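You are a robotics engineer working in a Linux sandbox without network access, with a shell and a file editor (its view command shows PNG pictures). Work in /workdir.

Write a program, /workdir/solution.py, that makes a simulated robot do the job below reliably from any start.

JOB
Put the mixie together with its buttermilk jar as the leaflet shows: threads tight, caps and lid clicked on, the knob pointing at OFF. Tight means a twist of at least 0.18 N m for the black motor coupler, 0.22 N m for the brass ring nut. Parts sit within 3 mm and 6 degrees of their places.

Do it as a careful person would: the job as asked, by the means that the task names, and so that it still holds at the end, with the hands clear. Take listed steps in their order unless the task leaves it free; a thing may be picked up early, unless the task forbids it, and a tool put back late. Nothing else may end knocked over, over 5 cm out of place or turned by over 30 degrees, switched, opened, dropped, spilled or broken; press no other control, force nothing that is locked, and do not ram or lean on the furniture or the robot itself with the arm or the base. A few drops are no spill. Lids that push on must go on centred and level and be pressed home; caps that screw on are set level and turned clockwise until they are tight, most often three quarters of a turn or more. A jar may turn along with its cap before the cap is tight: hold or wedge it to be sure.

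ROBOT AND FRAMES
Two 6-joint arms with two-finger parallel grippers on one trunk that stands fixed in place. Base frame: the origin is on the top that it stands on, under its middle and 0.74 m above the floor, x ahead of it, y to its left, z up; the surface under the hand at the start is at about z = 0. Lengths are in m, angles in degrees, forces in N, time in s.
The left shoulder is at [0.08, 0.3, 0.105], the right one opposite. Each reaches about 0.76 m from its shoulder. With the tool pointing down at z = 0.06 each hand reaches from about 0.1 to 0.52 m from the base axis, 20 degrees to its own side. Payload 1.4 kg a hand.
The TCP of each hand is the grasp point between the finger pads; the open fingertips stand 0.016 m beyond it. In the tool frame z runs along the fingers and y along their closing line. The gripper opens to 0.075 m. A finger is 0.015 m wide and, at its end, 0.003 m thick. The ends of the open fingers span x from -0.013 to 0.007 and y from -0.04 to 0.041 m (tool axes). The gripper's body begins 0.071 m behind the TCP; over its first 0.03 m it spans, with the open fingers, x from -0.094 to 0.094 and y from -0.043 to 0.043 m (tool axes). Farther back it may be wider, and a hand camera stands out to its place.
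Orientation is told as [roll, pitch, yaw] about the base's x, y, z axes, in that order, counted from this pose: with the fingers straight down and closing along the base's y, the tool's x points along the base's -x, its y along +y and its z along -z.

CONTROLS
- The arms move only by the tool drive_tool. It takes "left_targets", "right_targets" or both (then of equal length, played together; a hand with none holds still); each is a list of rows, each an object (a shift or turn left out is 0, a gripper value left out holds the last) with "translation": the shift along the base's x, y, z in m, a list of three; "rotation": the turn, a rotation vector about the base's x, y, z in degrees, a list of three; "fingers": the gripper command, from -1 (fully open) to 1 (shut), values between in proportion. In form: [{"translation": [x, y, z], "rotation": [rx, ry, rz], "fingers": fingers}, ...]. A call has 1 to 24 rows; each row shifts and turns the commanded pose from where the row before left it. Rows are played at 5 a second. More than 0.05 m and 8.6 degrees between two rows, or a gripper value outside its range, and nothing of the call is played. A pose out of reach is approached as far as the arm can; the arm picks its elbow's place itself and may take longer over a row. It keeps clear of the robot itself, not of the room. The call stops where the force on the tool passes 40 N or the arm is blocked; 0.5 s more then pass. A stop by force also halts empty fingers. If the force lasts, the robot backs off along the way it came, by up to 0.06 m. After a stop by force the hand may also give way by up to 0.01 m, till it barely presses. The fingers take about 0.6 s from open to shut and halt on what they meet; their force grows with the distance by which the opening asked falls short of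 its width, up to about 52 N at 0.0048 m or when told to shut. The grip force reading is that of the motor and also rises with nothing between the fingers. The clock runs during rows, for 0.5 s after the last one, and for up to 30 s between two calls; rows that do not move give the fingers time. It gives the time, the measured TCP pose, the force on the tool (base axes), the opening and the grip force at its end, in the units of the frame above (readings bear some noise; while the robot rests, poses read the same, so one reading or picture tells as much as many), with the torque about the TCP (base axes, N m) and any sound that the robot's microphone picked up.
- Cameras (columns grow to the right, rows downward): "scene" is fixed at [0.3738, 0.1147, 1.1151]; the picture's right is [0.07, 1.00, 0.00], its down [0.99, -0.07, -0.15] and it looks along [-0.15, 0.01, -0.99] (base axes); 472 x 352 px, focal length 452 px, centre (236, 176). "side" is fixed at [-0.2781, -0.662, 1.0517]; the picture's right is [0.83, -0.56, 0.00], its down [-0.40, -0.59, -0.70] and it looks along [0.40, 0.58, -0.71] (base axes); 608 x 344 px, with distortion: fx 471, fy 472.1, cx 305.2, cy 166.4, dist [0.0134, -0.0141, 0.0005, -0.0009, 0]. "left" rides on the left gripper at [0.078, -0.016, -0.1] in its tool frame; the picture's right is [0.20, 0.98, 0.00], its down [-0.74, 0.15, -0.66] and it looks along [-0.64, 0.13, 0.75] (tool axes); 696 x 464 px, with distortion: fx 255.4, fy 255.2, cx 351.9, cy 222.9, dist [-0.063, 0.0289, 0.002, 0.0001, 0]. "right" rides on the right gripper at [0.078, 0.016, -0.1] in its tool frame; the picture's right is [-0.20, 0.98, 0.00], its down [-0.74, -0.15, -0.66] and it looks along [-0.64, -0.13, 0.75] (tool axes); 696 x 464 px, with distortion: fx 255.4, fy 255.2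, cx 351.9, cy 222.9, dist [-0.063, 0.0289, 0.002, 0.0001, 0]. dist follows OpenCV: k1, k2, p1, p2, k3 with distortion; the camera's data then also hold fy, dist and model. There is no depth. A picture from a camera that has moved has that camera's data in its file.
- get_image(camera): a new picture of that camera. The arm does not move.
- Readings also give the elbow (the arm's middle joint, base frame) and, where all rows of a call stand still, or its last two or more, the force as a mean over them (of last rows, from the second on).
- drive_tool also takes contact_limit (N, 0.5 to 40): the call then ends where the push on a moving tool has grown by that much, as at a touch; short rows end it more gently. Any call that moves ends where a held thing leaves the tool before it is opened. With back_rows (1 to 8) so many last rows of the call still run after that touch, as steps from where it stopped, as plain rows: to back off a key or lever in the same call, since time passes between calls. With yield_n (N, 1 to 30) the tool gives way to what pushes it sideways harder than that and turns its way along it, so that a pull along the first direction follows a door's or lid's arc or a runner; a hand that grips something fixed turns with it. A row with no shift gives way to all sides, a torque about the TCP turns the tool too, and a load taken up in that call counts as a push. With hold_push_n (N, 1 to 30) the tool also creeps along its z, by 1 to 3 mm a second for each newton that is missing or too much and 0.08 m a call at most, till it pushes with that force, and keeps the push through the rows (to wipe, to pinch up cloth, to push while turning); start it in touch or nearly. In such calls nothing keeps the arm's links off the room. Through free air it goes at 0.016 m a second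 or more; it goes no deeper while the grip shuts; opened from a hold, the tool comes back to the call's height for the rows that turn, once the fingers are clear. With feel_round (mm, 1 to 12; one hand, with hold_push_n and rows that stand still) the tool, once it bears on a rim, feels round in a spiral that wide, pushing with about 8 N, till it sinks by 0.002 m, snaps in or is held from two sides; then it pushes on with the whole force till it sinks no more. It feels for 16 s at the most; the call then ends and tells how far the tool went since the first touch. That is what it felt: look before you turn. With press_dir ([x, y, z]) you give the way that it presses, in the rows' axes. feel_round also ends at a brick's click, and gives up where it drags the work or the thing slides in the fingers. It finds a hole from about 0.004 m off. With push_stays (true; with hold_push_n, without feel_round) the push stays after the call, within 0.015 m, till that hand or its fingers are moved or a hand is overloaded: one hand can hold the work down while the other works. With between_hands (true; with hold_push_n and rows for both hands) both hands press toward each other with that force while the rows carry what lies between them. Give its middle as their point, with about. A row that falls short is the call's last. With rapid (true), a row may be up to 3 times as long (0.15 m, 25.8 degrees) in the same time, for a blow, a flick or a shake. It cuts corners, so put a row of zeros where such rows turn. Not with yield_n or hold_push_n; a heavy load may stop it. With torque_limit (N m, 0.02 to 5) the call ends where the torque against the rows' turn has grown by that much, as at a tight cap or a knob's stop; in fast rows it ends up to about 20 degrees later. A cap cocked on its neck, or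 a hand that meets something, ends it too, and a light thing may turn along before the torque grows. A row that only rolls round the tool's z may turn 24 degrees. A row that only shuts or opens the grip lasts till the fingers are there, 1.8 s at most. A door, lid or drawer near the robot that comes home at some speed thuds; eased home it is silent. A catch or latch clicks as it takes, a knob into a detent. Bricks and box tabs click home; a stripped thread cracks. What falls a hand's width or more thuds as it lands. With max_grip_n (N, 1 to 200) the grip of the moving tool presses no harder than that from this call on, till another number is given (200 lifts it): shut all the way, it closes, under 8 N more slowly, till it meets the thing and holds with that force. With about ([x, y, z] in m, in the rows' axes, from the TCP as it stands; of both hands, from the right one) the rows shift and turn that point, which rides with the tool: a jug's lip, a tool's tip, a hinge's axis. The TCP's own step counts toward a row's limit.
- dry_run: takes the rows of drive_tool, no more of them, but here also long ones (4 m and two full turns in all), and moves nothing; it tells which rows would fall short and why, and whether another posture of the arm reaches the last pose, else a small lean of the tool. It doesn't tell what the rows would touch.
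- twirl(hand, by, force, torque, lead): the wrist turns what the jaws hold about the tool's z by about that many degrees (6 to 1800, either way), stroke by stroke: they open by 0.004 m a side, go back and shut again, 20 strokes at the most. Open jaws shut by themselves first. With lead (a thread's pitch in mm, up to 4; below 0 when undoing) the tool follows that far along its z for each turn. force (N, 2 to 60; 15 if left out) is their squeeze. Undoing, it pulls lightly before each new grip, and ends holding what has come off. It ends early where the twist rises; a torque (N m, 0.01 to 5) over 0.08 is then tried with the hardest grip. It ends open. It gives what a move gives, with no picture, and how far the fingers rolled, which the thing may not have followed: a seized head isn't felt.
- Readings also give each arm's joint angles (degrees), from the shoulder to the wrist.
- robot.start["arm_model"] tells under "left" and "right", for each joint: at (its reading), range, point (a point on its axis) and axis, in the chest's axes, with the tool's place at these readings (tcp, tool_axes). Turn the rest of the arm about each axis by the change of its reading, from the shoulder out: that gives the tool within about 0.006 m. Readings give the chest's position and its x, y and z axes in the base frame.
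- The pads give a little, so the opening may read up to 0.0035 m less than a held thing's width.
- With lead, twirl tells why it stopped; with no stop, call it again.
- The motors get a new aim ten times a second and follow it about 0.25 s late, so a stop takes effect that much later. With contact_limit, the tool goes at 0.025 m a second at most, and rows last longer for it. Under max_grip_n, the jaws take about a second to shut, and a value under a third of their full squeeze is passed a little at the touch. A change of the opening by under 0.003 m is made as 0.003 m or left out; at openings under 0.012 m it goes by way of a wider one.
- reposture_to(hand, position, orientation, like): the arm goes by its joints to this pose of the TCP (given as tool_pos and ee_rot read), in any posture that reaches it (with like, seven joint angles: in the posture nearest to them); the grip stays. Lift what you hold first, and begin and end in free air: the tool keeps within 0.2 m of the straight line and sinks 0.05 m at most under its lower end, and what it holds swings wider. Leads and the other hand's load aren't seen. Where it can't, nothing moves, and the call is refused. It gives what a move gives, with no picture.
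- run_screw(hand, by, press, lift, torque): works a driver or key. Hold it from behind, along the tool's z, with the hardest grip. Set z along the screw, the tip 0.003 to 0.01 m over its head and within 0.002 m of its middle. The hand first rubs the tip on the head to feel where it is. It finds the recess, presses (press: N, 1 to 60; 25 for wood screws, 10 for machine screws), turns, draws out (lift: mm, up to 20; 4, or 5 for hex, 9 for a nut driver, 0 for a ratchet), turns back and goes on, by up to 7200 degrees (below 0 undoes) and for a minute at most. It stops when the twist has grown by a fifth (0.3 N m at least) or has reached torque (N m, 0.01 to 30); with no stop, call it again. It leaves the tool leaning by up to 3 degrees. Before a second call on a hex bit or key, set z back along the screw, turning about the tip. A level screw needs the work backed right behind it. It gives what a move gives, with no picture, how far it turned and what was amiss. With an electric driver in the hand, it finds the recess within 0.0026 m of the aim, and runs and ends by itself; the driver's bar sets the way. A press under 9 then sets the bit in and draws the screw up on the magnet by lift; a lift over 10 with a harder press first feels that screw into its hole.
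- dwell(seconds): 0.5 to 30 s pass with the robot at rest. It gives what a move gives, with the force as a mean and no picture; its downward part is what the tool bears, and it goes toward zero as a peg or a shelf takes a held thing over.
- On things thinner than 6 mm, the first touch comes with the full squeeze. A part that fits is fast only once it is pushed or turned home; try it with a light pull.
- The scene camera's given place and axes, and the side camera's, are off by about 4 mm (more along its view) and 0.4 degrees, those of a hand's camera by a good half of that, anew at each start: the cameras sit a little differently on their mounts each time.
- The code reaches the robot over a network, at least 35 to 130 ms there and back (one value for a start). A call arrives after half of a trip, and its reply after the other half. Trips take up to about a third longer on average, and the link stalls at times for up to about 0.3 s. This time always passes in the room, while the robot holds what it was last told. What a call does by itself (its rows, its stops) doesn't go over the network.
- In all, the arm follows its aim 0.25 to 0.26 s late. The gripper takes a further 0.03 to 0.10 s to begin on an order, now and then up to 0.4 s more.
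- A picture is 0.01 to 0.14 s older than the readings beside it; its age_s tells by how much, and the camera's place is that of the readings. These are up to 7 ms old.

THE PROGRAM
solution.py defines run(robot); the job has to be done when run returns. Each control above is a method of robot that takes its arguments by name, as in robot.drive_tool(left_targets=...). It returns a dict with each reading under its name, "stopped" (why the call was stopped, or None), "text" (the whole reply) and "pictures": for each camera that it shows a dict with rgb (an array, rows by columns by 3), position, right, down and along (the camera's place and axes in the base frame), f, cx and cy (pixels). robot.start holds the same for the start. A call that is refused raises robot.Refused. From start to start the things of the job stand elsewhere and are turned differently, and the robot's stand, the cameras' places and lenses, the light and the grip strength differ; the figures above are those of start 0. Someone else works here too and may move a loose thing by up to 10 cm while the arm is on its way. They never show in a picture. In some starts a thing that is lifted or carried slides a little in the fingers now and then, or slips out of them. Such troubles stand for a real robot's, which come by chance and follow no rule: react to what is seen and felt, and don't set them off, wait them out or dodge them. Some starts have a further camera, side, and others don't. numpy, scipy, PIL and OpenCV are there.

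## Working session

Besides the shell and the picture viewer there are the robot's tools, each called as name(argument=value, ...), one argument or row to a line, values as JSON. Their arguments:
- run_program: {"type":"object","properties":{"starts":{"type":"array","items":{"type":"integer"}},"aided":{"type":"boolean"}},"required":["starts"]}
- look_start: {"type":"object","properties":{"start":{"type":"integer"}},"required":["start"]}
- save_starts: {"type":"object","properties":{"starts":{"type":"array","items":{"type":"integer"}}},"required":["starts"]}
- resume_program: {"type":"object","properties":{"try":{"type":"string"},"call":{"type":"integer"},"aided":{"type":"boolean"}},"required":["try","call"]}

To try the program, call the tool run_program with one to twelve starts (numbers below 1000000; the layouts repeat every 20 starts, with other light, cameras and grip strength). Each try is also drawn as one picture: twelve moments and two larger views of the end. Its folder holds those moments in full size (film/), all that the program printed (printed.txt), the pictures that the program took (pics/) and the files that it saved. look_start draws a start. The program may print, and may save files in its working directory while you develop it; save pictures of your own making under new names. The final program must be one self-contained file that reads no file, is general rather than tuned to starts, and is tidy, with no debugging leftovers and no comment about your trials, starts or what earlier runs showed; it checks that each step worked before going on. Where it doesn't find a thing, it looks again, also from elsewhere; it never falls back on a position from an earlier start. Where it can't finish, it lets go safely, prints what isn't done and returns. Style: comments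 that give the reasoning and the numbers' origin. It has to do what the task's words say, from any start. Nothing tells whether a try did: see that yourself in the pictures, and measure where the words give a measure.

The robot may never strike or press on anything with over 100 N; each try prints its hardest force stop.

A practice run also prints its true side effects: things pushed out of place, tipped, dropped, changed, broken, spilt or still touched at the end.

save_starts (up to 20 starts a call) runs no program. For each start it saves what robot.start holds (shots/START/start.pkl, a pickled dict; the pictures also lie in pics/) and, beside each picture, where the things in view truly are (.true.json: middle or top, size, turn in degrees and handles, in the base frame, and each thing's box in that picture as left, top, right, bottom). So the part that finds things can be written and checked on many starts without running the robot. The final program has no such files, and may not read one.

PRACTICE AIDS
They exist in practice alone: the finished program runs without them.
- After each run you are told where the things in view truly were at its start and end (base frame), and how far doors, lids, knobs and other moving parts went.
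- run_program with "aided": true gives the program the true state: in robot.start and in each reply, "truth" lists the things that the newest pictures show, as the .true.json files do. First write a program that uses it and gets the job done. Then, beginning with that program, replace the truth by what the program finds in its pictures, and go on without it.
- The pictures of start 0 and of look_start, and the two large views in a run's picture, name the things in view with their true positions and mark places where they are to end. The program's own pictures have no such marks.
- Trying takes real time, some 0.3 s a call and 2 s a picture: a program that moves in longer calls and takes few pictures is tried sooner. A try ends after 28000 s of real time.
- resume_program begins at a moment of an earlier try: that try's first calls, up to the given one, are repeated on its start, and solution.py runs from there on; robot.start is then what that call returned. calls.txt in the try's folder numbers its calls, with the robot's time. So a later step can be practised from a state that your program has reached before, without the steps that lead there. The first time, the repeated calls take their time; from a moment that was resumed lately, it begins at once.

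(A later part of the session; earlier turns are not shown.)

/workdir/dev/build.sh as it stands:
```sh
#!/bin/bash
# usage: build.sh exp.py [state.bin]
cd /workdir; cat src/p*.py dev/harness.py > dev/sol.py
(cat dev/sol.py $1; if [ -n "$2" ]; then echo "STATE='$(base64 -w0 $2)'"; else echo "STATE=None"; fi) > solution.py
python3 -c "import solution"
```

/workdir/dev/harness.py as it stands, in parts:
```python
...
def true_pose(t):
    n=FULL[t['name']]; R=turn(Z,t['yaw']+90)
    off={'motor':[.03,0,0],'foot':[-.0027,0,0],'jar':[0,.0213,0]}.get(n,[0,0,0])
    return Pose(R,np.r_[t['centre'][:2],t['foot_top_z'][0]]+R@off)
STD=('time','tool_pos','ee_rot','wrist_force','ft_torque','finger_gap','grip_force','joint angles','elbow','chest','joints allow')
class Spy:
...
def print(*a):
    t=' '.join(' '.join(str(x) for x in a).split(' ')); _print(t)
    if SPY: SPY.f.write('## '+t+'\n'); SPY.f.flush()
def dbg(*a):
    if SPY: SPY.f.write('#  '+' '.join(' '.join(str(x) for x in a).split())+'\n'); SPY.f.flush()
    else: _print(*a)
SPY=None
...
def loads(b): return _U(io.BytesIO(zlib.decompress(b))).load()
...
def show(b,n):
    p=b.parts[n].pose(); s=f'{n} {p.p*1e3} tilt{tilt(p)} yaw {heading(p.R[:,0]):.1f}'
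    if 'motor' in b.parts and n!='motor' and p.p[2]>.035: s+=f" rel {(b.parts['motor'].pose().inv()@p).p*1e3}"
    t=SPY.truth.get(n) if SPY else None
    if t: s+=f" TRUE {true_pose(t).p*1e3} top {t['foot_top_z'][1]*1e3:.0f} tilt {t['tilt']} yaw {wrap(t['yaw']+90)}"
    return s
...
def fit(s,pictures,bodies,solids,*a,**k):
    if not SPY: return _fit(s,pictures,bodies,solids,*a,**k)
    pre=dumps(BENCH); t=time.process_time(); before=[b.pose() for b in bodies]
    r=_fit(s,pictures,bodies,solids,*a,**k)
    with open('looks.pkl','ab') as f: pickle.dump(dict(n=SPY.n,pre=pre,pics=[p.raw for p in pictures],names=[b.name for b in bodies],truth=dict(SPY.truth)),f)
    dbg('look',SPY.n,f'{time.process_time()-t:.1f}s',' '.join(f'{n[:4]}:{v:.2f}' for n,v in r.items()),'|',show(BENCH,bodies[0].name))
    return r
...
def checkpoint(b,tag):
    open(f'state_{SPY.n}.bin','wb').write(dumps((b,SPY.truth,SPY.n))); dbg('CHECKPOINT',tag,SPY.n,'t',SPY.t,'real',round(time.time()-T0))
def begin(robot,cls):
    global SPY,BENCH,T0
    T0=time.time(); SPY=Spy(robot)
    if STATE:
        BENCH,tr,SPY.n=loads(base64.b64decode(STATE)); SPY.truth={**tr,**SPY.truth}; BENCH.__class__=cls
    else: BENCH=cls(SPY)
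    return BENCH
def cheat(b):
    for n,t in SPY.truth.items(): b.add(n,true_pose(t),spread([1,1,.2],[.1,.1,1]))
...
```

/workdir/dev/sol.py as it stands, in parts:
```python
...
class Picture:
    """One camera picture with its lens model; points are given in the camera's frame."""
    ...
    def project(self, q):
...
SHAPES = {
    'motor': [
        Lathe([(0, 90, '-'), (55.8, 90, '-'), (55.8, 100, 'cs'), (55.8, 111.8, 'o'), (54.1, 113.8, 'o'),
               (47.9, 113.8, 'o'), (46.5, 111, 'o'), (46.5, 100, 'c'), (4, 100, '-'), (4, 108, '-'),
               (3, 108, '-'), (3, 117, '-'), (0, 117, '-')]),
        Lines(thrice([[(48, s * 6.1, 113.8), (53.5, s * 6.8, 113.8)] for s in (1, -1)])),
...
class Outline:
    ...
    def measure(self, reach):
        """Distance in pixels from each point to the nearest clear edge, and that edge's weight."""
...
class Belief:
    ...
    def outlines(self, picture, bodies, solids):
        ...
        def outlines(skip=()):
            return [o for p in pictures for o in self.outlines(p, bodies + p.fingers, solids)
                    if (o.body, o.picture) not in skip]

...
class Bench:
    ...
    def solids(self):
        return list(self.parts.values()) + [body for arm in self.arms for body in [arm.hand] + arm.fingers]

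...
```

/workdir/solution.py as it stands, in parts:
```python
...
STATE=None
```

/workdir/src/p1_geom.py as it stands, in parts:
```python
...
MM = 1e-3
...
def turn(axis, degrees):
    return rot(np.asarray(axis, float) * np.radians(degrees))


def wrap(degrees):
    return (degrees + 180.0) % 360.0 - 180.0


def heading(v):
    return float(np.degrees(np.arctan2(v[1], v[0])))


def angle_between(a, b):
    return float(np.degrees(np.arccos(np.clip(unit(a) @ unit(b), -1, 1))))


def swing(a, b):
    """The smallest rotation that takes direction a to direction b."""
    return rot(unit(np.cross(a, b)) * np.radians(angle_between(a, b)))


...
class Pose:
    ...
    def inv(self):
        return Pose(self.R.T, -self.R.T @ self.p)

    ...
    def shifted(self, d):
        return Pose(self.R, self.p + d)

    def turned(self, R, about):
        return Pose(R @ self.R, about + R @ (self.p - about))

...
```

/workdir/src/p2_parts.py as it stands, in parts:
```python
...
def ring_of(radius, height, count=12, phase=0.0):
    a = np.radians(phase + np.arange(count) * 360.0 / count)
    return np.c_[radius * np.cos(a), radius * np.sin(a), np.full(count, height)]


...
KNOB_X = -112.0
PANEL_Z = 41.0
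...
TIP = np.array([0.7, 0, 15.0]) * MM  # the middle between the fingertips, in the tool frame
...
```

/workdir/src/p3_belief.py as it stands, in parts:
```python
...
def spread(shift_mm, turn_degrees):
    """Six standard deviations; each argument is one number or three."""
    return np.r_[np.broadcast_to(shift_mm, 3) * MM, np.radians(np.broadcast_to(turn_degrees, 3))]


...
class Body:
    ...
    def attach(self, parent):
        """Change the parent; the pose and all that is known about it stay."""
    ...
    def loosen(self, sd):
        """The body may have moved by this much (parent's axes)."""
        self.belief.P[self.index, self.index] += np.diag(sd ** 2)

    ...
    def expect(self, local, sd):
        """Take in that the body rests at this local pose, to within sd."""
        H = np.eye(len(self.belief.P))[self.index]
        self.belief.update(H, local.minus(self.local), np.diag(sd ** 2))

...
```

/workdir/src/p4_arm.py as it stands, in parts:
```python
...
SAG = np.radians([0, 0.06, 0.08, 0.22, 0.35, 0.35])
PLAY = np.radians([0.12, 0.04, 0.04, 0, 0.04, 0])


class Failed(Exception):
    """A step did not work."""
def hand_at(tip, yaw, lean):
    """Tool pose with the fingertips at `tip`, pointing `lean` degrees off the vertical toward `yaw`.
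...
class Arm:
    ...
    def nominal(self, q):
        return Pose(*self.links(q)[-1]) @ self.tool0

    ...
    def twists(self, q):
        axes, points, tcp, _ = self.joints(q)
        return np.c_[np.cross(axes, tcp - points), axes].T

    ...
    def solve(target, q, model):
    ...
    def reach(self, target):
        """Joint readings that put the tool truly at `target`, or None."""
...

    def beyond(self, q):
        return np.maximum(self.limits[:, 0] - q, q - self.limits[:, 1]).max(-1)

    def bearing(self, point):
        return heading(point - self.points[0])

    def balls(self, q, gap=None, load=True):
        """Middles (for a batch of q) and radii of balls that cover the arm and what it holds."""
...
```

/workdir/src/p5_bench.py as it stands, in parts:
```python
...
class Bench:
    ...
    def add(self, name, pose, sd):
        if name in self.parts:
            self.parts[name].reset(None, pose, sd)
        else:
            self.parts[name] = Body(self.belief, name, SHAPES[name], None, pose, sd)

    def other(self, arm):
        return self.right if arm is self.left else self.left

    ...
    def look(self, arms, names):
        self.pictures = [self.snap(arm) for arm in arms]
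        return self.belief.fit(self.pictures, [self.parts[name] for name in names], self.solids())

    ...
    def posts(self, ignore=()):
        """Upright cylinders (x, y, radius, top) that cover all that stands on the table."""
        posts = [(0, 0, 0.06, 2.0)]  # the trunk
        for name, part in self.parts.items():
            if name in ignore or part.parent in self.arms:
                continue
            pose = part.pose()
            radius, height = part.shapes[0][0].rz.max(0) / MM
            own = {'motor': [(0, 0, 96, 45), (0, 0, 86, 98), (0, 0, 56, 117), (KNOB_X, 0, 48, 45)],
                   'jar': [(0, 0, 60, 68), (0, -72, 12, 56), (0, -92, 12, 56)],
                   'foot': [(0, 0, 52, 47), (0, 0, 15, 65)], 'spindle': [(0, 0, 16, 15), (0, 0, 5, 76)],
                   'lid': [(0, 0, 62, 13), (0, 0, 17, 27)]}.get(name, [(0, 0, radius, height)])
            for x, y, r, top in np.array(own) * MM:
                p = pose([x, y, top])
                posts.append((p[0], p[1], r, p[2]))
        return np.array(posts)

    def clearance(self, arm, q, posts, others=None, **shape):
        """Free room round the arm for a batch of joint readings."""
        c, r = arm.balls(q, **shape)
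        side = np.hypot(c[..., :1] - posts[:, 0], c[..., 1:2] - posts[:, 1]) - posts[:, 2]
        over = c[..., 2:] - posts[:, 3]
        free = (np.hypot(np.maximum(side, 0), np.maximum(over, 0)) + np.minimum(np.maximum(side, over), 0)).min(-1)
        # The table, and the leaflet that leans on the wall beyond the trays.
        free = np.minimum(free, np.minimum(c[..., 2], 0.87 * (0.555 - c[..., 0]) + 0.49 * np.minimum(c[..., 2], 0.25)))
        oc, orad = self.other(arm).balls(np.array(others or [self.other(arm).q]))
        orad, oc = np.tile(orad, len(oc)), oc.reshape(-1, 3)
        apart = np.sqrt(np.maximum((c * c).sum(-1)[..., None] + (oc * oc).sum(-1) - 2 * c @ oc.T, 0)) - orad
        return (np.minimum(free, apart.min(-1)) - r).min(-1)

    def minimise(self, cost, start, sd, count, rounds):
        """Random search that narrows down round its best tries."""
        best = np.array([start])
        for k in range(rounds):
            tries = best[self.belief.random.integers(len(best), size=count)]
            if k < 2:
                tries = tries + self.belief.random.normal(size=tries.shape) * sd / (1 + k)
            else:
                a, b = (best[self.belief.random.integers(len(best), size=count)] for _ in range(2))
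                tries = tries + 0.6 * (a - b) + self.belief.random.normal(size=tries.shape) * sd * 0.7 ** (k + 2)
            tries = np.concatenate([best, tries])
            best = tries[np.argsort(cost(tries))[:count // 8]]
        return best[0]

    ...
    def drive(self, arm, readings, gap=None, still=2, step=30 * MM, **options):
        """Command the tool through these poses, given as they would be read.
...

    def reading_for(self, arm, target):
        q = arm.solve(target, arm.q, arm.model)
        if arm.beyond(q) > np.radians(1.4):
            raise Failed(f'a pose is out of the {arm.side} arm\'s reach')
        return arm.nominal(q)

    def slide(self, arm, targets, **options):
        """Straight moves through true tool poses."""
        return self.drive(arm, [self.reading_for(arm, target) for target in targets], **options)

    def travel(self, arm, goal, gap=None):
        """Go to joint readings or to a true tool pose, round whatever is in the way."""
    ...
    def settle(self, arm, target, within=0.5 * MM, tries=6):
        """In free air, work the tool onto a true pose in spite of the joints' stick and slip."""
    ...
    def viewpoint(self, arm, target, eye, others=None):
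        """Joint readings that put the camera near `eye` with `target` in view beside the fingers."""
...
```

```bash
cd /workdir; python3 - <<'E'
import re
p='src/p5_bench.py'; s=open(p).read()
s=s.replace("posts = [(0, 0, 0.06, 2.0)]  # the trunk","posts = [(0, 0, 0.06, 2.0)] + [(*arm.points[0][:2], 0.055, 0.14) for arm in self.arms]  # trunk, shoulders")
s=s.replace('''    def reading_for(self, arm, target):
        q = arm.solve(target, arm.q, arm.model)
        if arm.beyond(q) > np.radians(1.4):
            raise Failed(f'a pose is out of the {arm.side} arm\\'s reach')
        return arm.nominal(q)

    def slide(self, arm, targets, **options):
        """Straight moves through true tool poses."""
        return self.drive(arm, [self.reading_for(arm, target) for target in targets], **options)
''','''    def slide(self, arm, targets, **options):
        """Straight moves through true tool poses."""
        return self.drive(arm, [arm.aim(target) for target in targets], **options)
''')
open(p,'w').write(s)
p='src/p4_arm.py'; s=open(p).read()
s=s.replace('''    def beyond(self, q):''','''    def aim(self, target, push=0.0, at=None):
        """The command that puts the tool truly at `target`, pushing down by `push` N at the point `at`."""
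        q = self.solve(target, self.q, self.model)
        if self.beyond(q) > np.radians(4):
            raise Failed(f'a pose is out of the {self.side} arm\\'s reach')
        if push:
            wrench = np.r_[-push * Z, np.cross(at - target.p, -push * Z)]
            q = q + self.twists(q).T @ wrench / STIFFNESS
        return self.nominal(np.clip(q, *(self.limits + np.radians([-1.2, 1.2])).T))

    def beyond(self, q):''')
s=s.replace("PLAY = np.radians([0.12, 0.04, 0.04, 0, 0.04, 0])\n","PLAY = np.radians([0.12, 0.04, 0.04, 0, 0.04, 0])\nSTIFFNESS = np.array([80, 80, 80, 10, 10, 10.0])  # N m for each radian that a joint lags its command\n")
open(p,'w').write(s)
E
cat > src/p7_job.py <<'E'


# ---------------------------------------------------------------- the job

class Step:
    """One picture of the leaflet. Lengths are given in mm.

    base, seat: the part that this one is centred on, and its place in that part's frame.
    entry: how far over its seat it first meets its guide; clear: from where up it is free of everything.
    width, depth: the size between the pads, and how far over the part's bottom the fingers end.
    squeeze: grip force in N. repeat: the turn after which it looks the same again (0: any).
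    """

    def __init__(self, base, seat, entry, clear, width, depth, squeeze, repeat=0, leans=range(8, 37, 4)):
        self.base, self.squeeze, self.repeat, self.leans = base, squeeze, repeat, leans
        self.seat = (np.array(seat) if np.ndim(seat) else seat * Z) * MM
        self.entry, self.clear, self.width, self.depth = np.array([entry, clear, width, depth]) * MM


STEPS = {
    'shield': Step('motor', 100, 17, 17, 37.8, 1.5, 20),
    'coupler': Step('motor', 108, 9, 9, 32, 6, 25),
    'spindle': Step('motor', 118, 9, 9, 8, 24, 30),
    'foot': Step('motor', 100, 54, 94, 28.4, 47, 50, 120),
    'seal': Step('foot', 43, 22, 51, 51.8, -0.5, 10),
    'jar': Step('foot', 47, 18, 47, 3, 48, 50, 360),
    'nut': Step('foot', 51, 14, 64, 43.6, 4, 25, leans=[16]),
    'spacer': Step('spindle', 47, 29, 50, 20, 1.5, 20, leans=range(18, 30, 2)),
    'whipper': Step('spindle', 55, 21, 42, 17.6, 5, 25, leans=range(18, 30, 2)),
    'cap': Step('spindle', 67, 9, 30, 21.6, 5, 40, leans=range(20, 32, 2)),
    'lid': Step('jar', 62, 6, 6, 33, 17, 50),
    'stopper': Step('lid', 19.5, 8, 8, 31.8, 9.5, 40),
    'knob': Step('motor', (KNOB_X, 0, PANEL_Z), 11, 11, 36, 5, 40, 360),
}
JAR_SLOPE = 9.5  # degrees by which the jar's wall widens upward


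def tool_yaw(pose):
    return heading(pose.R[:, 1]) - 90


class Job(Bench):
    def near(self, point, distance=0.2):
        return [n for n, part in self.parts.items() if np.linalg.norm(part.pose().p - point) < distance]

    def watch(self, arms, name):
        return self.look(arms, [name] + [n for n in self.near(self.parts[name].pose().p) if n != name])

    # ---- where a part goes

    def seat(self, name, grip, yaw=None):
        """The part's final pose, turned as its symmetry allows so that the tool heads toward `yaw`."""
        step, motor = STEPS[name], self.parts['motor'].pose()
        p = self.parts[step.base].pose()(step.seat)
        spin = wrap((self.left.bearing(p) if yaw is None else yaw) - tool_yaw(motor @ grip))
        if step.repeat:
            spin = step.repeat * round(spin / step.repeat)
        return Pose(motor.R @ turn(Z, spin), p)

    def grips(self, name, yaw, lean):
        """Tool poses in the part's frame."""
        # A leaning fingertip dips by its 6 mm half width.
        grip = hand_at(Z * (STEPS[name].depth + (1 + 6 * np.sin(np.radians(lean))) * MM), yaw, lean)
        if name != 'jar':
            return [grip]
        ahead, aside = turn(Z, yaw)[:, :2].T
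        return [grip.turned(turn(ahead, -s * JAR_SLOPE), grip(TIP)).shifted(s * 55.5 * MM * aside) for s in (1, -1)]

    def plan(self, arm, name, goals, leans):
        """The easiest grip with which `arm` reaches the part and the tool poses `goals(grip)`."""
        pose, posts = self.parts[name].pose(), self.posts([name])
        gap = STEPS[name].width + 16 * MM
        best, found = np.inf, None
        for extra, lean in enumerate(leans):
            for off in sorted(range(-105, 106, 15), key=abs):
                for grip in self.grips(name, arm.bearing(pose.p) + off - heading(pose.R[:, 0]), lean):
                    ends = goals(grip)
                    cost = extra + (off / 60) ** 2 + (wrap(tool_yaw(ends[0]) - arm.bearing(ends[0].p)) / 25) ** 2
                    qs = []
                    for target in ends + [(pose @ grip).shifted(0.04 * Z), pose @ grip] if cost < best else []:
                        qs.append(arm.reach(target))
                        if qs[-1] is None or arm.beyond(qs[-1]) > -np.radians(2):
                            break
                    else:
                        if qs:
                            free = self.clearance(arm, qs[-1], posts, [], table=False, gap=gap)
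                            cost += max(15 * MM - free, 0) / (3 * MM)
                            if free > 0 and cost < best:
                                best, found = cost, grip
        return found

    def reachable(self, arm, target):
        """Joint readings for `target`, leaning the tool outward about its tip as far as is needed."""
        axis = turn(Z, arm.bearing(target.p))[:, 1]
        for extra in range(0, 45, 2):
            q = arm.reach(target.turned(turn(axis, -extra), target(TIP)))
            if q is not None:
                return q
        raise Failed(f'a pose is out of the {arm.side} arm\'s reach')

    def hoist(self, arm, pose, rises, **options):
        """Move straight up or down through these heights over `pose`."""
        return self.drive(arm, [arm.nominal(self.reachable(arm, pose.shifted(r * Z))) for r in rises], **options)

    # ---- taking and setting down

    def clasp(self, arm, name, squeeze):
        self.drive(arm, [], gap=0, still=5, max_grip_n=squeeze)
        part = arm.held = self.parts[name]
        part.attach(arm)
        # The pads centre the part and stand it square between them.
        part.loosen(spread([0.4, 2, 0.3], [2, 0.7, 2]))
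        if name != 'jar':
            up = part.local.R[:, 2]
            square = Pose(swing(up, up * [1, 0, 1]) @ part.local.R, part.local.p * [1, 0, 1])
            part.expect(square, spread([99, 0.3, 99], [0.5, 99, 5]))

    def take(self, arm, name, grip):
        step, part = STEPS[name], self.parts[name]
        top = part.shapes[0][0].rz[:, 1].max() - step.depth
        self.travel(arm, self.reachable(arm, (part.pose() @ grip).shifted((top + 0.03) * Z)), step.width + 16 * MM)
        self.watch([arm], name)
        self.hoist(arm, part.pose() @ grip, [top + 5 * MM])
        self.watch([arm], name)
        self.settle(arm, part.pose() @ grip, 0.7 * MM)
        self.watch([arm], name)
        self.settle(arm, part.pose() @ grip, 0.7 * MM)
        self.clasp(arm, name, step.squeeze)
        self.hoist(arm, arm.pose(), [0.01, 0.02, 0.04])
        self.watch([arm], name)

    def release(self, arm, name, rise, opening=12 * MM):
        part = self.parts[name]
        part.attach(None)
        part.loosen(spread([0.7, 0.7, 1], 1.5))
        arm.held = None
        self.slide(arm, [arm.pose()], gap=STEPS[name].width + opening, still=4)
        self.hoist(arm, arm.pose(), np.linspace(0, rise, int(rise / 0.008) + 2)[1:])

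    # ---- fitting

    def goal(self, name, rise=0.0, yaw=None):
        grip = self.parts[name].local.inv()
        return (self.seat(name, grip, yaw) @ grip).shifted(rise * Z)

    def miss(self, name):
        return self.parts[name].pose().p - self.seat(name, Pose()).p

    def present(self, name, yaw=None):
        """Bring the held part right over its guide."""
        step, arm = STEPS[name], self.left
        self.travel(arm, self.reachable(arm, self.goal(name, step.clear + 0.025, yaw)))
        self.watch(self.arms, name)
        self.hoist(arm, self.goal(name, 0, yaw), np.arange(step.entry + 0.01, step.clear + 0.02, 0.008)[::-1])
        self.watch(self.arms, name)
        for _ in range(4):
            self.settle(arm, self.goal(name, step.entry + 3 * MM, yaw), 0.4 * MM)
            self.watch(self.arms, name)
            dbg('miss', self.miss(name) * 1e3)
            if np.hypot(*self.miss(name)[:2]) < 0.6 * MM:
                break

    def lower(self, name, floor=0.0, yaw=None):
        """Feel the part down its guide; the soft arm pushes with about 0.8 N for each mm that it lags."""
        arm, radius = self.left, 0.0
        for _ in range(20):
            rise = self.miss(name)[2]
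            aim = max(rise - 7 * MM, floor - 4 * MM)
            goal = self.goal(name, aim, yaw)
            circle = [goal.shifted(d) for d in ring_of(radius, 0, 8)] if radius else []
            self.slide(arm, circle + [goal], step=2.5 * MM, still=1)
            dbg('lower', self.miss(name) * 1e3, radius)
            now = self.miss(name)[2]
            if now < floor + 1.2 * MM and aim < floor:
                return True
            radius = 0.0 if now < rise - 3 * MM else radius + 1.2 * MM
            if radius > 4 * MM:
                break
        return False

    def stand_by(self, height):
        """The right hand watches the work from the side."""
        target = self.parts['motor'].pose()(height * Z)
        yaw = self.left.bearing(target)
        others = [self.reachable(self.left, hand_at(target + rise * Z, yaw + off, 16))
                  for rise, off in ((0, -50), (0, 0), (0, 50), (0.08, 0))]
        eye = target + turn(Z, yaw - 90) @ [0.17, 0, 0.1]
        self.travel(self.right, self.viewpoint(self.right, target, eye, others))

    def fetch(self, name):
        step = STEPS[name]

        def goals(grip):
            seated = self.seat(name, grip) @ grip
            return [seated, seated.shifted((step.entry + 4 * MM) * Z)]

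        grip = self.plan(self.left, name, goals, step.leans)
        dbg('grip', name, tool_yaw(grip), angle_between(grip.R[:, 2], -Z))
        self.take(self.left, name, grip)
E
python3 - <<'E'
p='/workdir/src/p5_bench.py'; s=open(p).read()
a=s.index('    def clearance'); b=s.index('    def minimise')
s=s[:a]+'''    def clearance(self, arm, q, posts, others=None, table=True, **shape):
        """Free room round the arm for a batch of joint readings; `others` lists postures of the other arm."""
        c, r = arm.balls(q, **shape)
        side = np.hypot(c[..., :1] - posts[:, 0], c[..., 1:2] - posts[:, 1]) - posts[:, 2]
        over = c[..., 2:] - posts[:, 3]
        free = (np.hypot(np.maximum(side, 0), np.maximum(over, 0)) + np.minimum(np.maximum(side, over), 0)).min(-1)
        # The leaflet leans on the wall beyond the trays.
        free = np.minimum(free, 0.87 * (0.555 - c[..., 0]) + 0.49 * np.minimum(c[..., 2], 0.25))
        if table:
            free = np.minimum(free, c[..., 2])
        for posture in [self.other(arm).q] if others is None else others:
            oc, orad = self.other(arm).balls(posture)
            apart = np.sqrt(np.maximum((c * c).sum(-1)[..., None] + (oc * oc).sum(-1) - 2 * c @ oc.T, 0)) - orad
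            free = np.minimum(free, apart.min(-1))
        return (free - r).min(-1)

'''+s[b:]
open(p,'w').write(s)
E
cat > dev/e2.py <<'E'
def survey(b):
    cheat(b); L,R=b.arms; names=list(b.parts)
    for arm,poses in ((L,[((.38,.3,.17),0,22),((.36,.42,.17),45,25),((.36,.16,.19),-30,25),((.32,.2,.17),-70,20)]),(R,[((.38,-.25,.17),0,22),((.36,-.15,.17),50,25),((.36,-.02,.19),40,35),((.33,-.33,.17),0,22)])):
        for p,yaw,lean in poses:
            b.travel(arm,hand_at(np.array(p),yaw,lean)); b.look([arm],names)
    for n,t in SPY.truth.items():
        if n not in b.parts: b.add(n,true_pose(t),spread([1,1,.2],[.1,.1,1]))
def main(robot):
    b=begin(robot,Job); L,R=b.arms
    if not STATE: survey(b)
    park=R.q
    for n in ('shield','coupler'):
        checkpoint(b,n)
        b.fetch(n); b.travel(L,b.reachable(L,b.goal(n,.06))); b.stand_by(.115); checkpoint(b,n+' held'); b.present(n); checkpoint(b,n+' over'); dbg(b.lower(n)); b.watch(b.arms,n)
        checkpoint(b,n+' down')
        if n=='coupler': break
        b.release(L,n,.04); b.watch(b.arms,n); b.travel(R,park)
E
dev/build.sh dev/e2.py
```

```text
(no output)
```

run_program(
  starts=[9],
  aided=true,
)

```text
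start 9: the program ran to its end; ended at 144 s after 104 calls; force stops 0; side effects: mx coupler is still touched; picture: runs/007_start9/film.png
truly, at the start (base frame, m): mixie motor middle [0.277, 0.11, 0.059], turned -92.0 degrees; grey drip shield middle [0.242, -0.065, 0.008], turned -90.0 degrees; jar spindle middle [0.242, -0.225, 0.042], turned -90.0 degrees; black jar foot middle [0.227, 0.48, 0.037], turned -85.0 degrees; red seal middle [0.223, 0.304, 0.015], turned -85.0 degrees; steel mixie jar middle [0.396, 0.462, 0.038], turned -85.0 degrees; orange spacer middle [0.313, 0.311, 0.016], turned -85.0 degrees; wavy whipper middle [0.332, -0.16, 0.01], turned -90.0 degrees; black motor coupler middle [0.242, -0.145, 0.014], turned -90.0 degrees; brass ring nut middle [0.332, -0.07, 0.01], turned -90.0 degrees; blue spindle cap middle [0.332, -0.25, 0.013], turned -90.0 degrees; white jar lid middle [0.442, -0.11, 0.018], turned -90.0 degrees; red lid stopper middle [0.447, -0.26, 0.015], turned -90.0 degrees; speed knob middle [0.408, 0.318, 0.013], turned -85.0 degrees; teal tray middle [0.325, 0.412, 0.011], turned -85.0 degrees; dark green tray middle [0.357, -0.17, 0.007], turned -90.0 degrees
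truly, at the end (base frame, m): mixie motor middle [0.277, 0.11, 0.059], turned -92.0 degrees; grey drip shield middle [0.307, 0.11, 0.104], turned -60.0 degrees; jar spindle middle [0.242, -0.225, 0.042], turned -90.0 degrees; black jar foot middle [0.227, 0.48, 0.037], turned -85.0 degrees; red seal middle [0.223, 0.304, 0.015], turned -85.0 degrees; steel mixie jar middle [0.396, 0.462, 0.038], turned -85.0 degrees; orange spacer middle [0.313, 0.311, 0.016], turned -85.0 degrees; wavy whipper middle [0.332, -0.16, 0.01], turned -90.0 degrees; black motor coupler middle [0.307, 0.109, 0.121], turned -58.0 degrees; brass ring nut middle [0.332, -0.07, 0.01], turned -90.0 degrees; blue spindle cap middle [0.332, -0.25, 0.013], turned -90.0 degrees; white jar lid middle [0.442, -0.11, 0.018], turned -90.0 degrees; red lid stopper middle [0.447, -0.26, 0.015], turned -90.0 degrees; speed knob middle [0.408, 0.318, 0.013], turned -85.0 degrees; dark green tray middle [0.357, -0.17, 0.007], turned -90.0 degrees; teal tray middle [0.325, 0.412, 0.011], turned -85.0 degrees
real 211 cpu 9
```

```bash
cd /workdir; sed -i "s/STD=('time',/STD=('mean force','time',/" dev/harness.py
cat > dev/lg <<'E'
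#!/bin/bash
# lg RUN [from] [to] [width] : comment lines only unless A=1
f=$(ls -d /workdir/runs/$1* | head -1)/calls.log
awk -v a=${2:-0} -v b=${3:-99999} -v all=${A:-0} '/^[0-9]/{n=$1} n>=a&&n<=b&&$2!="image"&&(all||/^#/)' $f | sed -E 's/ (left|right)_mean force: \[[^]]*\]( \|)?//g; s/ fing:[0-9.]*//' | cut -c1-${4:-250}
E
chmod +x dev/lg; dev/lg 007 16
```

```text
#  look 16 0.2s whip:0.92 cap:0.84 lid:0.76 stop:0.79 | motor [307.3 109.6 -0. ] tilt[0.1 0. ] yaw -1.5 TRUE [307. 109. 0.] top 117 tilt 0 yaw -2.0
#  CHECKPOINT shield 16 t 22.0 real 27
#  grip shield -63.498047654388955 7.999999999999981
#  look 18 0.2s shie:0.82 whip:0.85 coup:0.72 nut:0.78 | shield [241.8 -65.1 4. ] tilt[-0. -0.] yaw 0.0 TRUE [242. -65. 4.] top 12 tilt 0 yaw 0.0
#  look 20 0.1s shie:0.78 whip:0.86 coup:0.74 nut:0.74 | shield [241.8 -65.1 4. ] tilt[-0. 0.] yaw -0.0 TRUE [242. -65. 4.] top 12 tilt 0 yaw 0.0
#  look 24 0.1s shie:0.72 whip:0.78 coup:0.67 nut:0.74 | shield [241.8 -65.1 4. ] tilt[-0. 0.] yaw -0.0 TRUE [242. -65. 4.] top 12 tilt 0 yaw 0.0
#  look 28 0.1s shie:0.45 whip:0.80 coup:0.86 nut:0.82 | shield [240.3 -66.6 38.1] tilt[ 0.4 -0.1] yaw 0.2 rel [ -62.4 -178. 37.9] TRUE [240. -67. 38.] top 46 tilt 0 yaw 2.0
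#  CHECKPOINT shield held 30 t 48.5 real 67
#  look 33 0.3s shie:0.43 moto:0.72 | shield [305. 108.8 139.7] tilt[ 0.8 -0.1] yaw 26.8 rel [ -2.6 -0.7 139.8] TRUE [304. 108. 140.] top 148 tilt 0 yaw 28.0
#  look 36 0.2s shie:0.43 moto:0.70 | shield [305.9 108.6 123.6] tilt[ 0.9 -0.1] yaw 27.1 rel [ -1.6 -0.9 123.7] TRUE [306. 108. 123.] top 132 tilt 0 yaw 28.0
#  look 41 0.2s shie:0.40 moto:0.70 | shield [307.4 108.5 120.4] tilt[-0.1 0.3] yaw 27.2 rel [ -0.1 -0.9 120.4] TRUE [307. 108. 120.] top 129 tilt 1 yaw 28.0
#  miss [-0.1 -0.9 20.4]
#  look 45 0.2s shie:0.40 moto:0.71 | shield [307.5 108.6 120.3] tilt[-0.2 0.4] yaw 27.6 rel [ -0.1 -0.8 120.4] TRUE [307. 108. 120.] top 129 tilt 1 yaw 28.0
#  miss [-0.1 -0.8 20.4]
#  look 48 0.1s shie:0.42 moto:0.70 | shield [307.4 108.5 120.3] tilt[-0.1 0.5] yaw 27.9 rel [ -0.1 -0.9 120.4] TRUE [307. 108. 120.] top 129 tilt 1 yaw 28.0
#  miss [-0.1 -0.9 20.4]
#  look 51 0.2s shie:0.43 moto:0.72 | shield [307.4 108.5 120.3] tilt[-0. 0.6] yaw 28.1 rel [ -0.2 -0.9 120.4] TRUE [307. 108. 120.] top 129 tilt 1 yaw 28.0
#  miss [-0.2 -0.9 20.4]
#  CHECKPOINT shield over 51 t 62.6 real 96
#  lower [ 0.1 -0.5 15.6] 0.0
#  lower [ 0.2 -0.3 10.4] 0.0
#  lower [ 0.6 -0.5 7.9] 0.0
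#  lower [ 0.5 -0.6 7.7] 0.0012
#  lower [ 0.3 -0.3 7.8] 0.0024
#  lower [ 0.6 -0.1 7.8] 0.0036
#  False
#  look 59 0.2s shie:0.49 moto:0.71 | shield [307.3 107.9 107.8] tilt[-1. 0.3] yaw 28.1 rel [ -0.2 -1.5 107.8] TRUE [307. 108. 107.] top 117 tilt 2 yaw 28.0
#  CHECKPOINT shield down 59 t 78.0 real 119
#  look 63 0.2s shie:0.30 moto:0.72 | shield [306.7 108.5 107.7] tilt[-0.2 1.3] yaw 28.2 rel [ -0.9 -0.9 107.8] TRUE [307. 110. 100.] top 108 tilt 0 yaw 30.0
#  CHECKPOINT coupler 64 t 87.8 real 128
#  grip coupler -67.7774669809523 7.999999999999981
#  look 66 0.2s coup:0.72 spin:0.87 whip:0.82 nut:0.85 cap:0.53 | coupler [ 241.9 -145.6 4. ] tilt[0. 0.] yaw 0.0 TRUE [ 242. -145. 4.] top 23 tilt 0 yaw 0.0
#  look 68 0.1s coup:0.71 spin:0.75 whip:0.72 nut:0.85 cap:0.39 | coupler [ 241.9 -145.6 4. ] tilt[-0. 0.] yaw 0.0 TRUE [ 242. -145. 4.] top 23 tilt 0 yaw 0.0
#  look 72 0.1s coup:0.63 spin:0.64 whip:0.74 nut:0.82 cap:0.37 | coupler [ 241.9 -145.6 4. ] tilt[-0. 0.] yaw 0.0 TRUE [ 242. -145. 4.] top 23 tilt 0 yaw 0.0
#  look 80 0.1s coup:0.70 spin:0.77 whip:0.81 nut:0.86 cap:0.59 | coupler [ 241.1 -147.2 44.1] tilt[0.2 0.6] yaw 0.2 rel [ -59.4 -258.2 43.8] TRUE [ 241. -146. 44.] top 63 tilt 0 yaw 0.0
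#  CHECKPOINT coupler held 82 t 117.2 real 163
#  look 85 0.2s coup:0.67 moto:0.72 shie:0.35 | coupler [305. 109.3 140.4] tilt[ 0.7 -0.4] yaw 30.5 rel [ -2.7 -0.2 140.4] TRUE [304. 109. 140.] top 160 tilt 1 yaw 31.0
#  look 88 0.2s coup:0.68 moto:0.69 shie:0.34 | coupler [305.6 108.8 123.4] tilt[ 0.8 -0.5] yaw 30.5 rel [ -2. -0.6 123.4] TRUE [305. 109. 123.] top 143 tilt 1 yaw 31.0
#  look 97 0.2s coup:0.65 moto:0.71 shie:0.35 | coupler [307.9 109.2 120.4] tilt[-0.2 0.1] yaw 30.1 rel [ 0.3 -0.2 120.4] TRUE [307. 109. 120.] top 139 tilt 0 yaw 31.0
#  miss [ 0.3 -0.2 12.4]
#  CHECKPOINT coupler over 97 t 129.6 real 184
#  lower [0.4 0.1 6.6] 0.0
#  lower [1. 0.3 4.1] 0.0
#  lower [1. 0.1 3.9] 0.0012
#  lower [1.2 0.1 3.8] 0.0024
#  lower [ 0.5 -0.1 3.7] 0.0036
#  False
#  look 104 0.2s coup:0.66 moto:0.71 shie:0.44 | coupler [308.2 109. 111.9] tilt[-0.5 0.7] yaw 30.0 rel [ 0.6 -0.4 111.9] TRUE [307. 109. 112.] top 131 tilt 0 yaw 32.0
#  CHECKPOINT coupler down 104 t 143.5 real 211
## real 211 cpu 9
```

```bash
cd /workdir; A=1 dev/lg 007 21 62 170 | grep -v "^#"
cat > dev/ov.py <<'E'
"""ov.py RUN n[,n..] [name] [half_mm] [mode]: crops of saved looks, raw + overlay after refit. mode: r raw only, p prior only"""
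import sys,glob; sys.path.insert(0,'/workdir/dev')
import sol; from sol import *
def looks(run):
    f=open(sorted(glob.glob(f'/workdir/runs/{run}*'))[0]+'/looks.pkl','rb')
    while True:
        try: yield pickle.load(f)
        except EOFError: return
def restore(e,fresh=True):
    b=loads(e['pre']); pics=[]
    for side,d in e['pics']:
        d=dict(d); d['rgb']=cv2.imdecode(np.frombuffer(d['rgb'],np.uint8),1); a=getattr(b,side); pics.append(Picture(d,a.camera,a.fingers))
    if fresh: refresh(b)
    return b,pics
def crop(b,p,centre,half,bodies,size=400):
    cam=p.camera.pose(); q=cam.inv()(centre); uv=p.project(q); h=half*p.focal[0]/max(q[2],.03); k=size/2/h
    up=p.project(cam.inv()(centre+.002*Z))-uv; a=np.arctan2(up[0],-up[1]); Rm=k*np.array([[np.cos(a),np.sin(a)],[-np.sin(a),np.cos(a)]])
    M=np.c_[Rm,size/2-Rm@uv]; im=cv2.warpAffine(p.rgb,M,(size,size),flags=cv2.INTER_CUBIC)
    im=(255*np.clip(im/max(np.percentile(im,99.5),1),0,1)**.7).astype(np.uint8); o=im.copy()
    for t in b.belief.outlines(p,bodies+p.fingers,b.solids()) if bodies else []:
        d,w=t.measure(2)
        for x,ok in zip(t.uv@Rm.T+M[:,2],(w>.5)&(np.abs(d)<1)): cv2.circle(o,tuple((x*8).astype(int).tolist()),8,(0,255,0) if ok else (255,0,255),-1,cv2.LINE_AA,3)
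    return im,o
def sheet(t,cols=4):
    t=t+[np.zeros_like(t[0])]*(-len(t)%cols if len(t)>cols else 0)
    cv2.imwrite('/workdir/pics/o.png',np.vstack([np.hstack(t[i:i+cols]) for i in range(0,len(t),cols)])[...,::-1])
if __name__=='__main__':
    a=sys.argv+['']*4; ns=[int(x) for x in a[2].split(',')]; tiles=[]
    for e in looks(a[1]):
        if e['n'] in ns:
            b,pics=restore(e); bodies=[b.parts[n] for n in e['names']]; name=a[3] or e['names'][0]
            if 'p' not in a[5]: r=b.belief.fit(pics,bodies,b.solids()); print(e['n'],{k:round(v,2) for k,v in r.items()},show(b,name))
            for p in pics:
                if 'L' in a[5] and p is not pics[0] or 'R' in a[5] and p is not pics[-1]: continue
                c=crop(b,p,b.parts[name].pose()(Z*b.parts[name].shapes[0][0].rz[:,1].max()*(.9 if name=='motor' else .5)),float(a[4] or 40)*MM,bodies,350); tiles+=c[:1] if 'r' in a[5] else c[1:] if 'o' in a[5] else c
    sheet(tiles)
E
cat >> dev/harness.py <<'E'
def refresh(b):
    for n,p in b.parts.items(): p.shapes=[s if isinstance(s,tuple) else (s,Pose()) for s in SHAPES[n]]
E
sed -i 's/BENCH.__class__=cls/BENCH.__class__=cls; refresh(BENCH)/' dev/harness.py; dev/build.sh dev/e2.py; python3 dev/ov.py 007 41,59,97 "" 40
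```

```text
21 t30.4 drive l n3 [0.3 -0.2 -11.3] [-0.1 -0. 0.1] -> [235.8 -70.3 28.7] [-0.5 -10.0 -65.3] F[0.3 -0.1 2.0] T[0.03 0.03 0.0] g54.0/0.1
22 t31.6 drive l n3 [0.1 -0.4 -1.4] [0.1 0. 0.2] -> [235.2 -70.2 26.4] [-0.4 -9.6 -64.8] F[-0.4 1.5 -1.4] T[0.01 -0.01 -0.02] g54.0/0.1
23 t32.9 drive l n3 [0.2 -0.6 0.] [-0.2 -0. -0.2] -> [235.6 -71. 26.1] [-0.4 -9.7 -64.8] F[0.1 0.8 0.3] T[0.0 0.0 0.0] g54.0/0.0
25 t34.4 drive l n3 [1.3 0.8 0.1] [-0. -0.1 0.2] -> [237.1 -71. 26.] [-0.4 -9.9 -64.7] F[0.8 -0.4 0.4] T[0.05 0.02 0.0] g54.0/0.0
26 t37.5 drive l n5 [0. 0. 0.] [0. 0. 0.] {'max_grip_n': 20} [1.0] -> [236.1 -71.7 25.9] [-0.5 -10.0 -64.7] F[1.4 -2.3 1.0] T[0.09 0.04 -0.01] g32.6/16.1
27 t39.1 drive l n5 [-0.3 -1. 40.] [-0.2 0. 0.2] -> [236.2 -71.8 60.3] [-0.5 -9.8 -64.7] F[0.3 -0.3 -0.3] T[-0.08 0.03 -0.04] g32.6/16.9
29 t43.1 drive l n13 [68.8 179.2 113.] [-0. 2.2 26.] -> [305. 106.3 176.8] [-0.3 -9.5 -38.7] F[-5.1 3.0 -4.0] T[-0.1 -0.08 0.06] g32.6/17.2
30 t48.5 drive r n21 [-41. 331. -57.8] [53.5 17.3 -6.2] -> [284.9 0.3 129.6] [47.3 8.0 -22.7] F[0.4 -0.1 1.5] T[-0.05 0.02 0.0] g75.1/0.0
31 t49.8 drive l n3 [-0.3 -0.4 -18.1] [0. 0. -0.1] -> [303.9 106.5 158.2] [-0.2 -8.9 -38.8] F[-0.8 -0.3 -0.5] T[0.01 0.03 0.01] g32.6/16.7
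34 t51.8 drive l n4 [0.7 -0.7 -16.] [0.3 -0.2 -0.] -> [304.5 105.7 142.2] [0.0 -8.9 -38.9] F[0.6 -0.4 0.4] T[0.0 0.02 -0.01] g32.6/16.3
37 t53.6 drive l n3 [-0.4 -0.5 -7.] [0. -0.1 -0.1] -> [304.4 105.5 134.6] [0.0 -8.9 -38.9] F[1.7 -0.5 0.7] T[0.0 -0.01 0.01] g32.6/16.3
38 t54.8 drive l n3 [0.8 0.1 2.7] [-0.2 -0.6 -0.1] -> [304.9 106. 136.2] [0.4 -9.3 -39.0] F[0.9 -0.2 1.0] T[-0.02 0.01 0.0] g32.6/16.6
39 t56.1 drive l n3 [0. -0.2 1.4] [-0.2 -0.1 -0.1] -> [305.3 105.3 138.9] [0.4 -10.0 -39.2] F[1.0 0.3 1.1] T[0.03 0.04 -0.04] g32.6/16.2
42 t57.9 drive l n3 [-0. -0.1 -0.5] [0.3 -0.1 0.] -> [305.8 105.8 138.9] [0.6 -10.0 -39.2] F[0.2 -0.7 -0.2] T[-0.04 0.04 -0.02] g32.6/16.5
43 t59.1 drive l n3 [-0.4 -0.2 -0.2] [0. 0.2 0.] -> [305.4 105.4 138.9] [0.6 -10.0 -39.2] F[0.5 0.1 0.1] T[0.02 0.02 -0.01] g32.6/16.5
46 t60.9 drive l n3 [0.1 -0. -0.] [0.2 -0.1 0.] -> [305.4 105.4 138.9] [0.6 -10.0 -39.2] F[1.5 -0.2 0.6] T[-0.03 0.05 0.0] g32.6/16.2
49 t62.6 drive l n3 [-0.2 -0.3 0.] [0.1 -0.1 -0.] -> [305.4 105.4 138.9] [0.6 -10.0 -39.2] F[0.4 -0.9 0.7] T[-0.01 0.02 -0.03] g32.6/16.3
52 t64.5 drive l n4 [-0.2 0.1 -6.9] [0.2 -0. 0.] -> [304.9 104.9 134.] [1.0 -9.9 -39.3] F[0.4 0.0 0.7] T[0.01 0.03 -0.04] g32.6/16.2
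53 t66.3 drive l n3 [0.2 0.2 -4.8] [-0. 0. 0.1] -> [305.2 105.3 128.9] [1.0 -9.9 -39.2] F[-1.2 1.1 0.0] T[0.0 0.01 0.0] g34.8/21.6
54 t67.8 drive l n4 [-0. -0. -5.2] [0. -0. -0.] -> [305.6 105.1 126.4] [1.0 -10.0 -39.2] F[0.7 -0.9 3.1] T[0.03 0.03 0.0] g34.8/21.8
55 t70.7 drive l n11 [-0. -0. -2.5] [0. -0. -0.] -> [305.3 105. 126.3] [1.0 -10.6 -39.3] F[-0.3 -0.9 4.0] T[0.07 0.04 0.01] g34.8/21.2
56 t73.5 drive l n11 [-0. 0. -0.1] [0. -0. -0.] -> [305.3 105. 126.3] [1.1 -10.4 -39.2] F[1.2 -1.3 4.2] T[0.07 0.07 -0.02] g34.8/21.1
57 t78.0 drive l n19 [-0.1 -0.1 0.1] [-0. 0. -0.] -> [305.5 105.1 126.3] [1.4 -10.4 -39.2] F[0.9 -0.8 4.6] T[0.11 0.04 0.04] g34.8/21.2
60 t80.2 drive l n5 [-0.3 -0.8 7.4] [-0.2 -1.1 0.1] [-0.33] -> [304.4 104.8 125.5] [1.5 -10.6 -39.2] F[1.2 -0.7 -0.3] T[0.0 0.04 0.01] g49.6/0.1
61 t82.5 drive l n8 [0.1 0.4 39.1] [-0. -0.2 0.1] -> [305.6 104.5 167.6] [1.5 -11.6 -39.2] F[-1.5 0.8 -1.3] T[0.0 -0.05 -0.01] g49.6/0.1
41 {'shield': 0.4, 'motor': 0.7, 'finger': 0.8} shield [307.4 108.5 120.4] tilt[-0.1  0.3] yaw 27.2 rel [ -0.1  -0.9 120.4]
59 {'shield': 0.49, 'motor': 0.71, 'finger': 0.79} shield [307.3 107.9 107.8] tilt[-1.   0.3] yaw 28.1 rel [ -0.2  -1.5 107.8]
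97 {'coupler': 0.65, 'motor': 0.71, 'shield': 0.35, 'finger': 0.81} coupler [307.9 109.2 120.4] tilt[-0.2  0.1] yaw 30.1 rel [  0.3  -0.2 120.4]
```

View /workdir/pics/o.png

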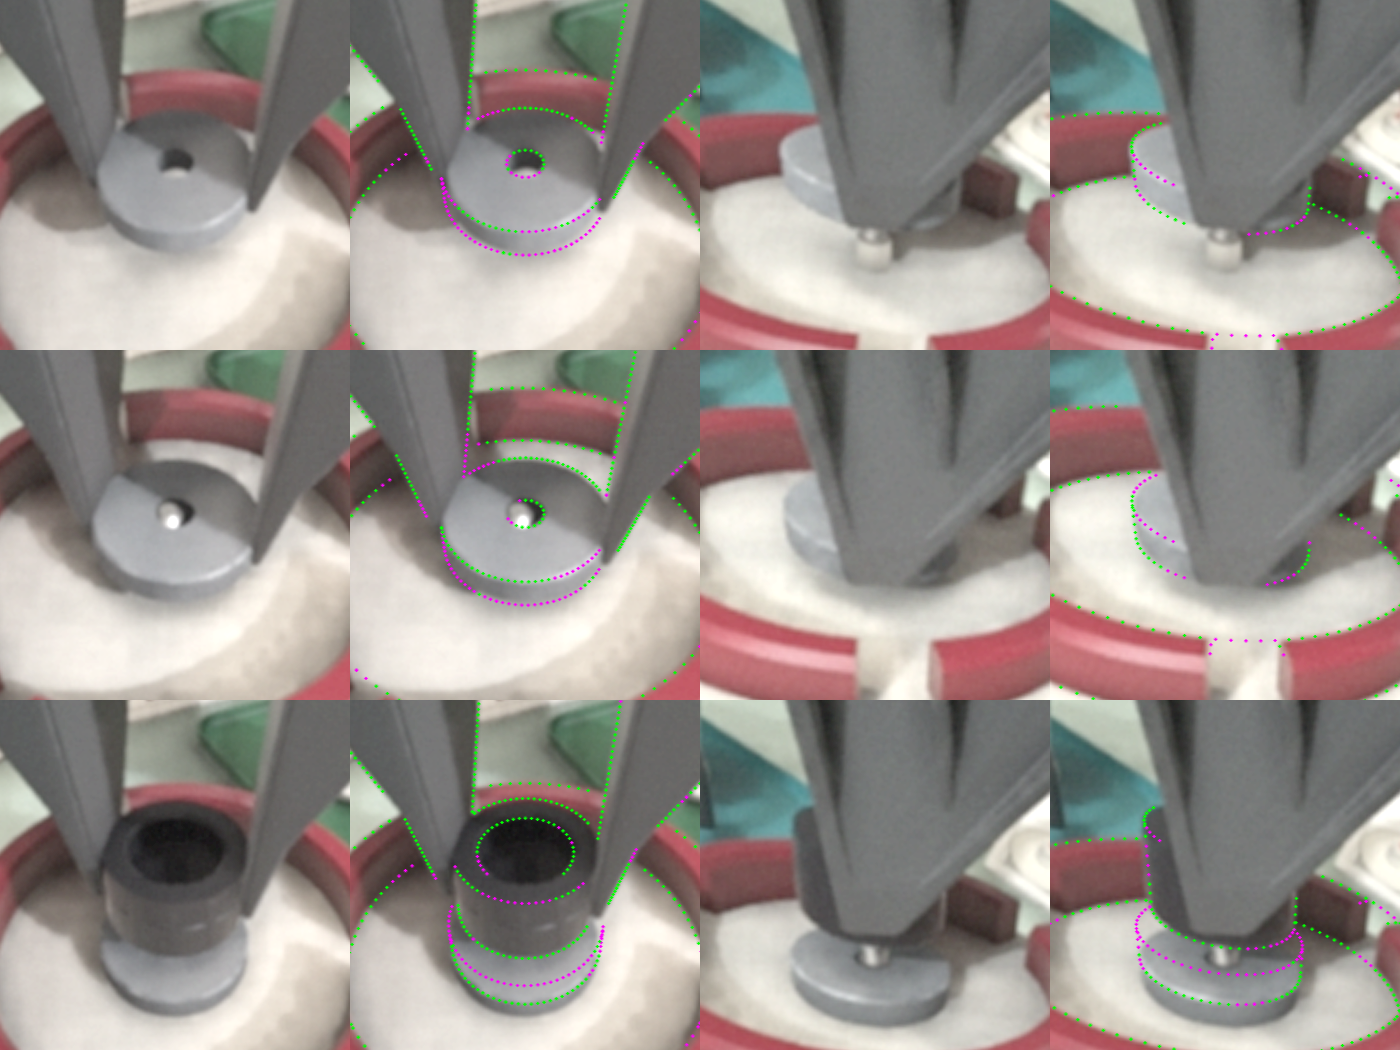

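```bash
cd /workdir; cat > dev/e3.py <<'E'
def main(robot):
    b=begin(robot,Job); L,R=b.arms; log=[]
    b.travel(L,hand_at(np.array([.31,.11,.16]),-38,14))
    q0=L.solve(L.command,L.q,lambda q:(L.nominal(q),L.twists(q)))
    A=np.radians([.5,.7,.7,1.2,1.2,1.2])
    def go(tag,qs,still=0):
        r=b.drive(L,[L.nominal(q) for q in qs],still=still); log.append((tag,qs[-1]-q0,L.q-q0,L.twists(L.q).T@np.r_[L.force,L.torque],r['time']))
    for f in list(np.arange(.2,1.01,.2))+list(np.arange(.8,-1.01,-.2))+list(np.arange(-.8,1.01,.2)): go('tri',[q0+f*A])
    go('wait',[q0+A],10)
    for f in (-1,1,-.7,.7,-2,2): go('jump',[q0+f*A]); go('wait',[q0+f*A])
    for s in (1,-1,1,-1): go('dither',[q0+s*A*a*(-1)**i for i,a in enumerate((1.5,1.2,1,.8,.65,.5,.4,.3,0))])
    for s in (1,-1): go('dither2',[q0+s*A*a*(-1)**i for i,a in enumerate((1,.8,.65,.5,.4,.3,0)) for _ in (0,1)])
    pickle.dump(log,open('h.pkl','wb'))
E
dev/build.sh dev/e3.py
```

```text
(no output)
```

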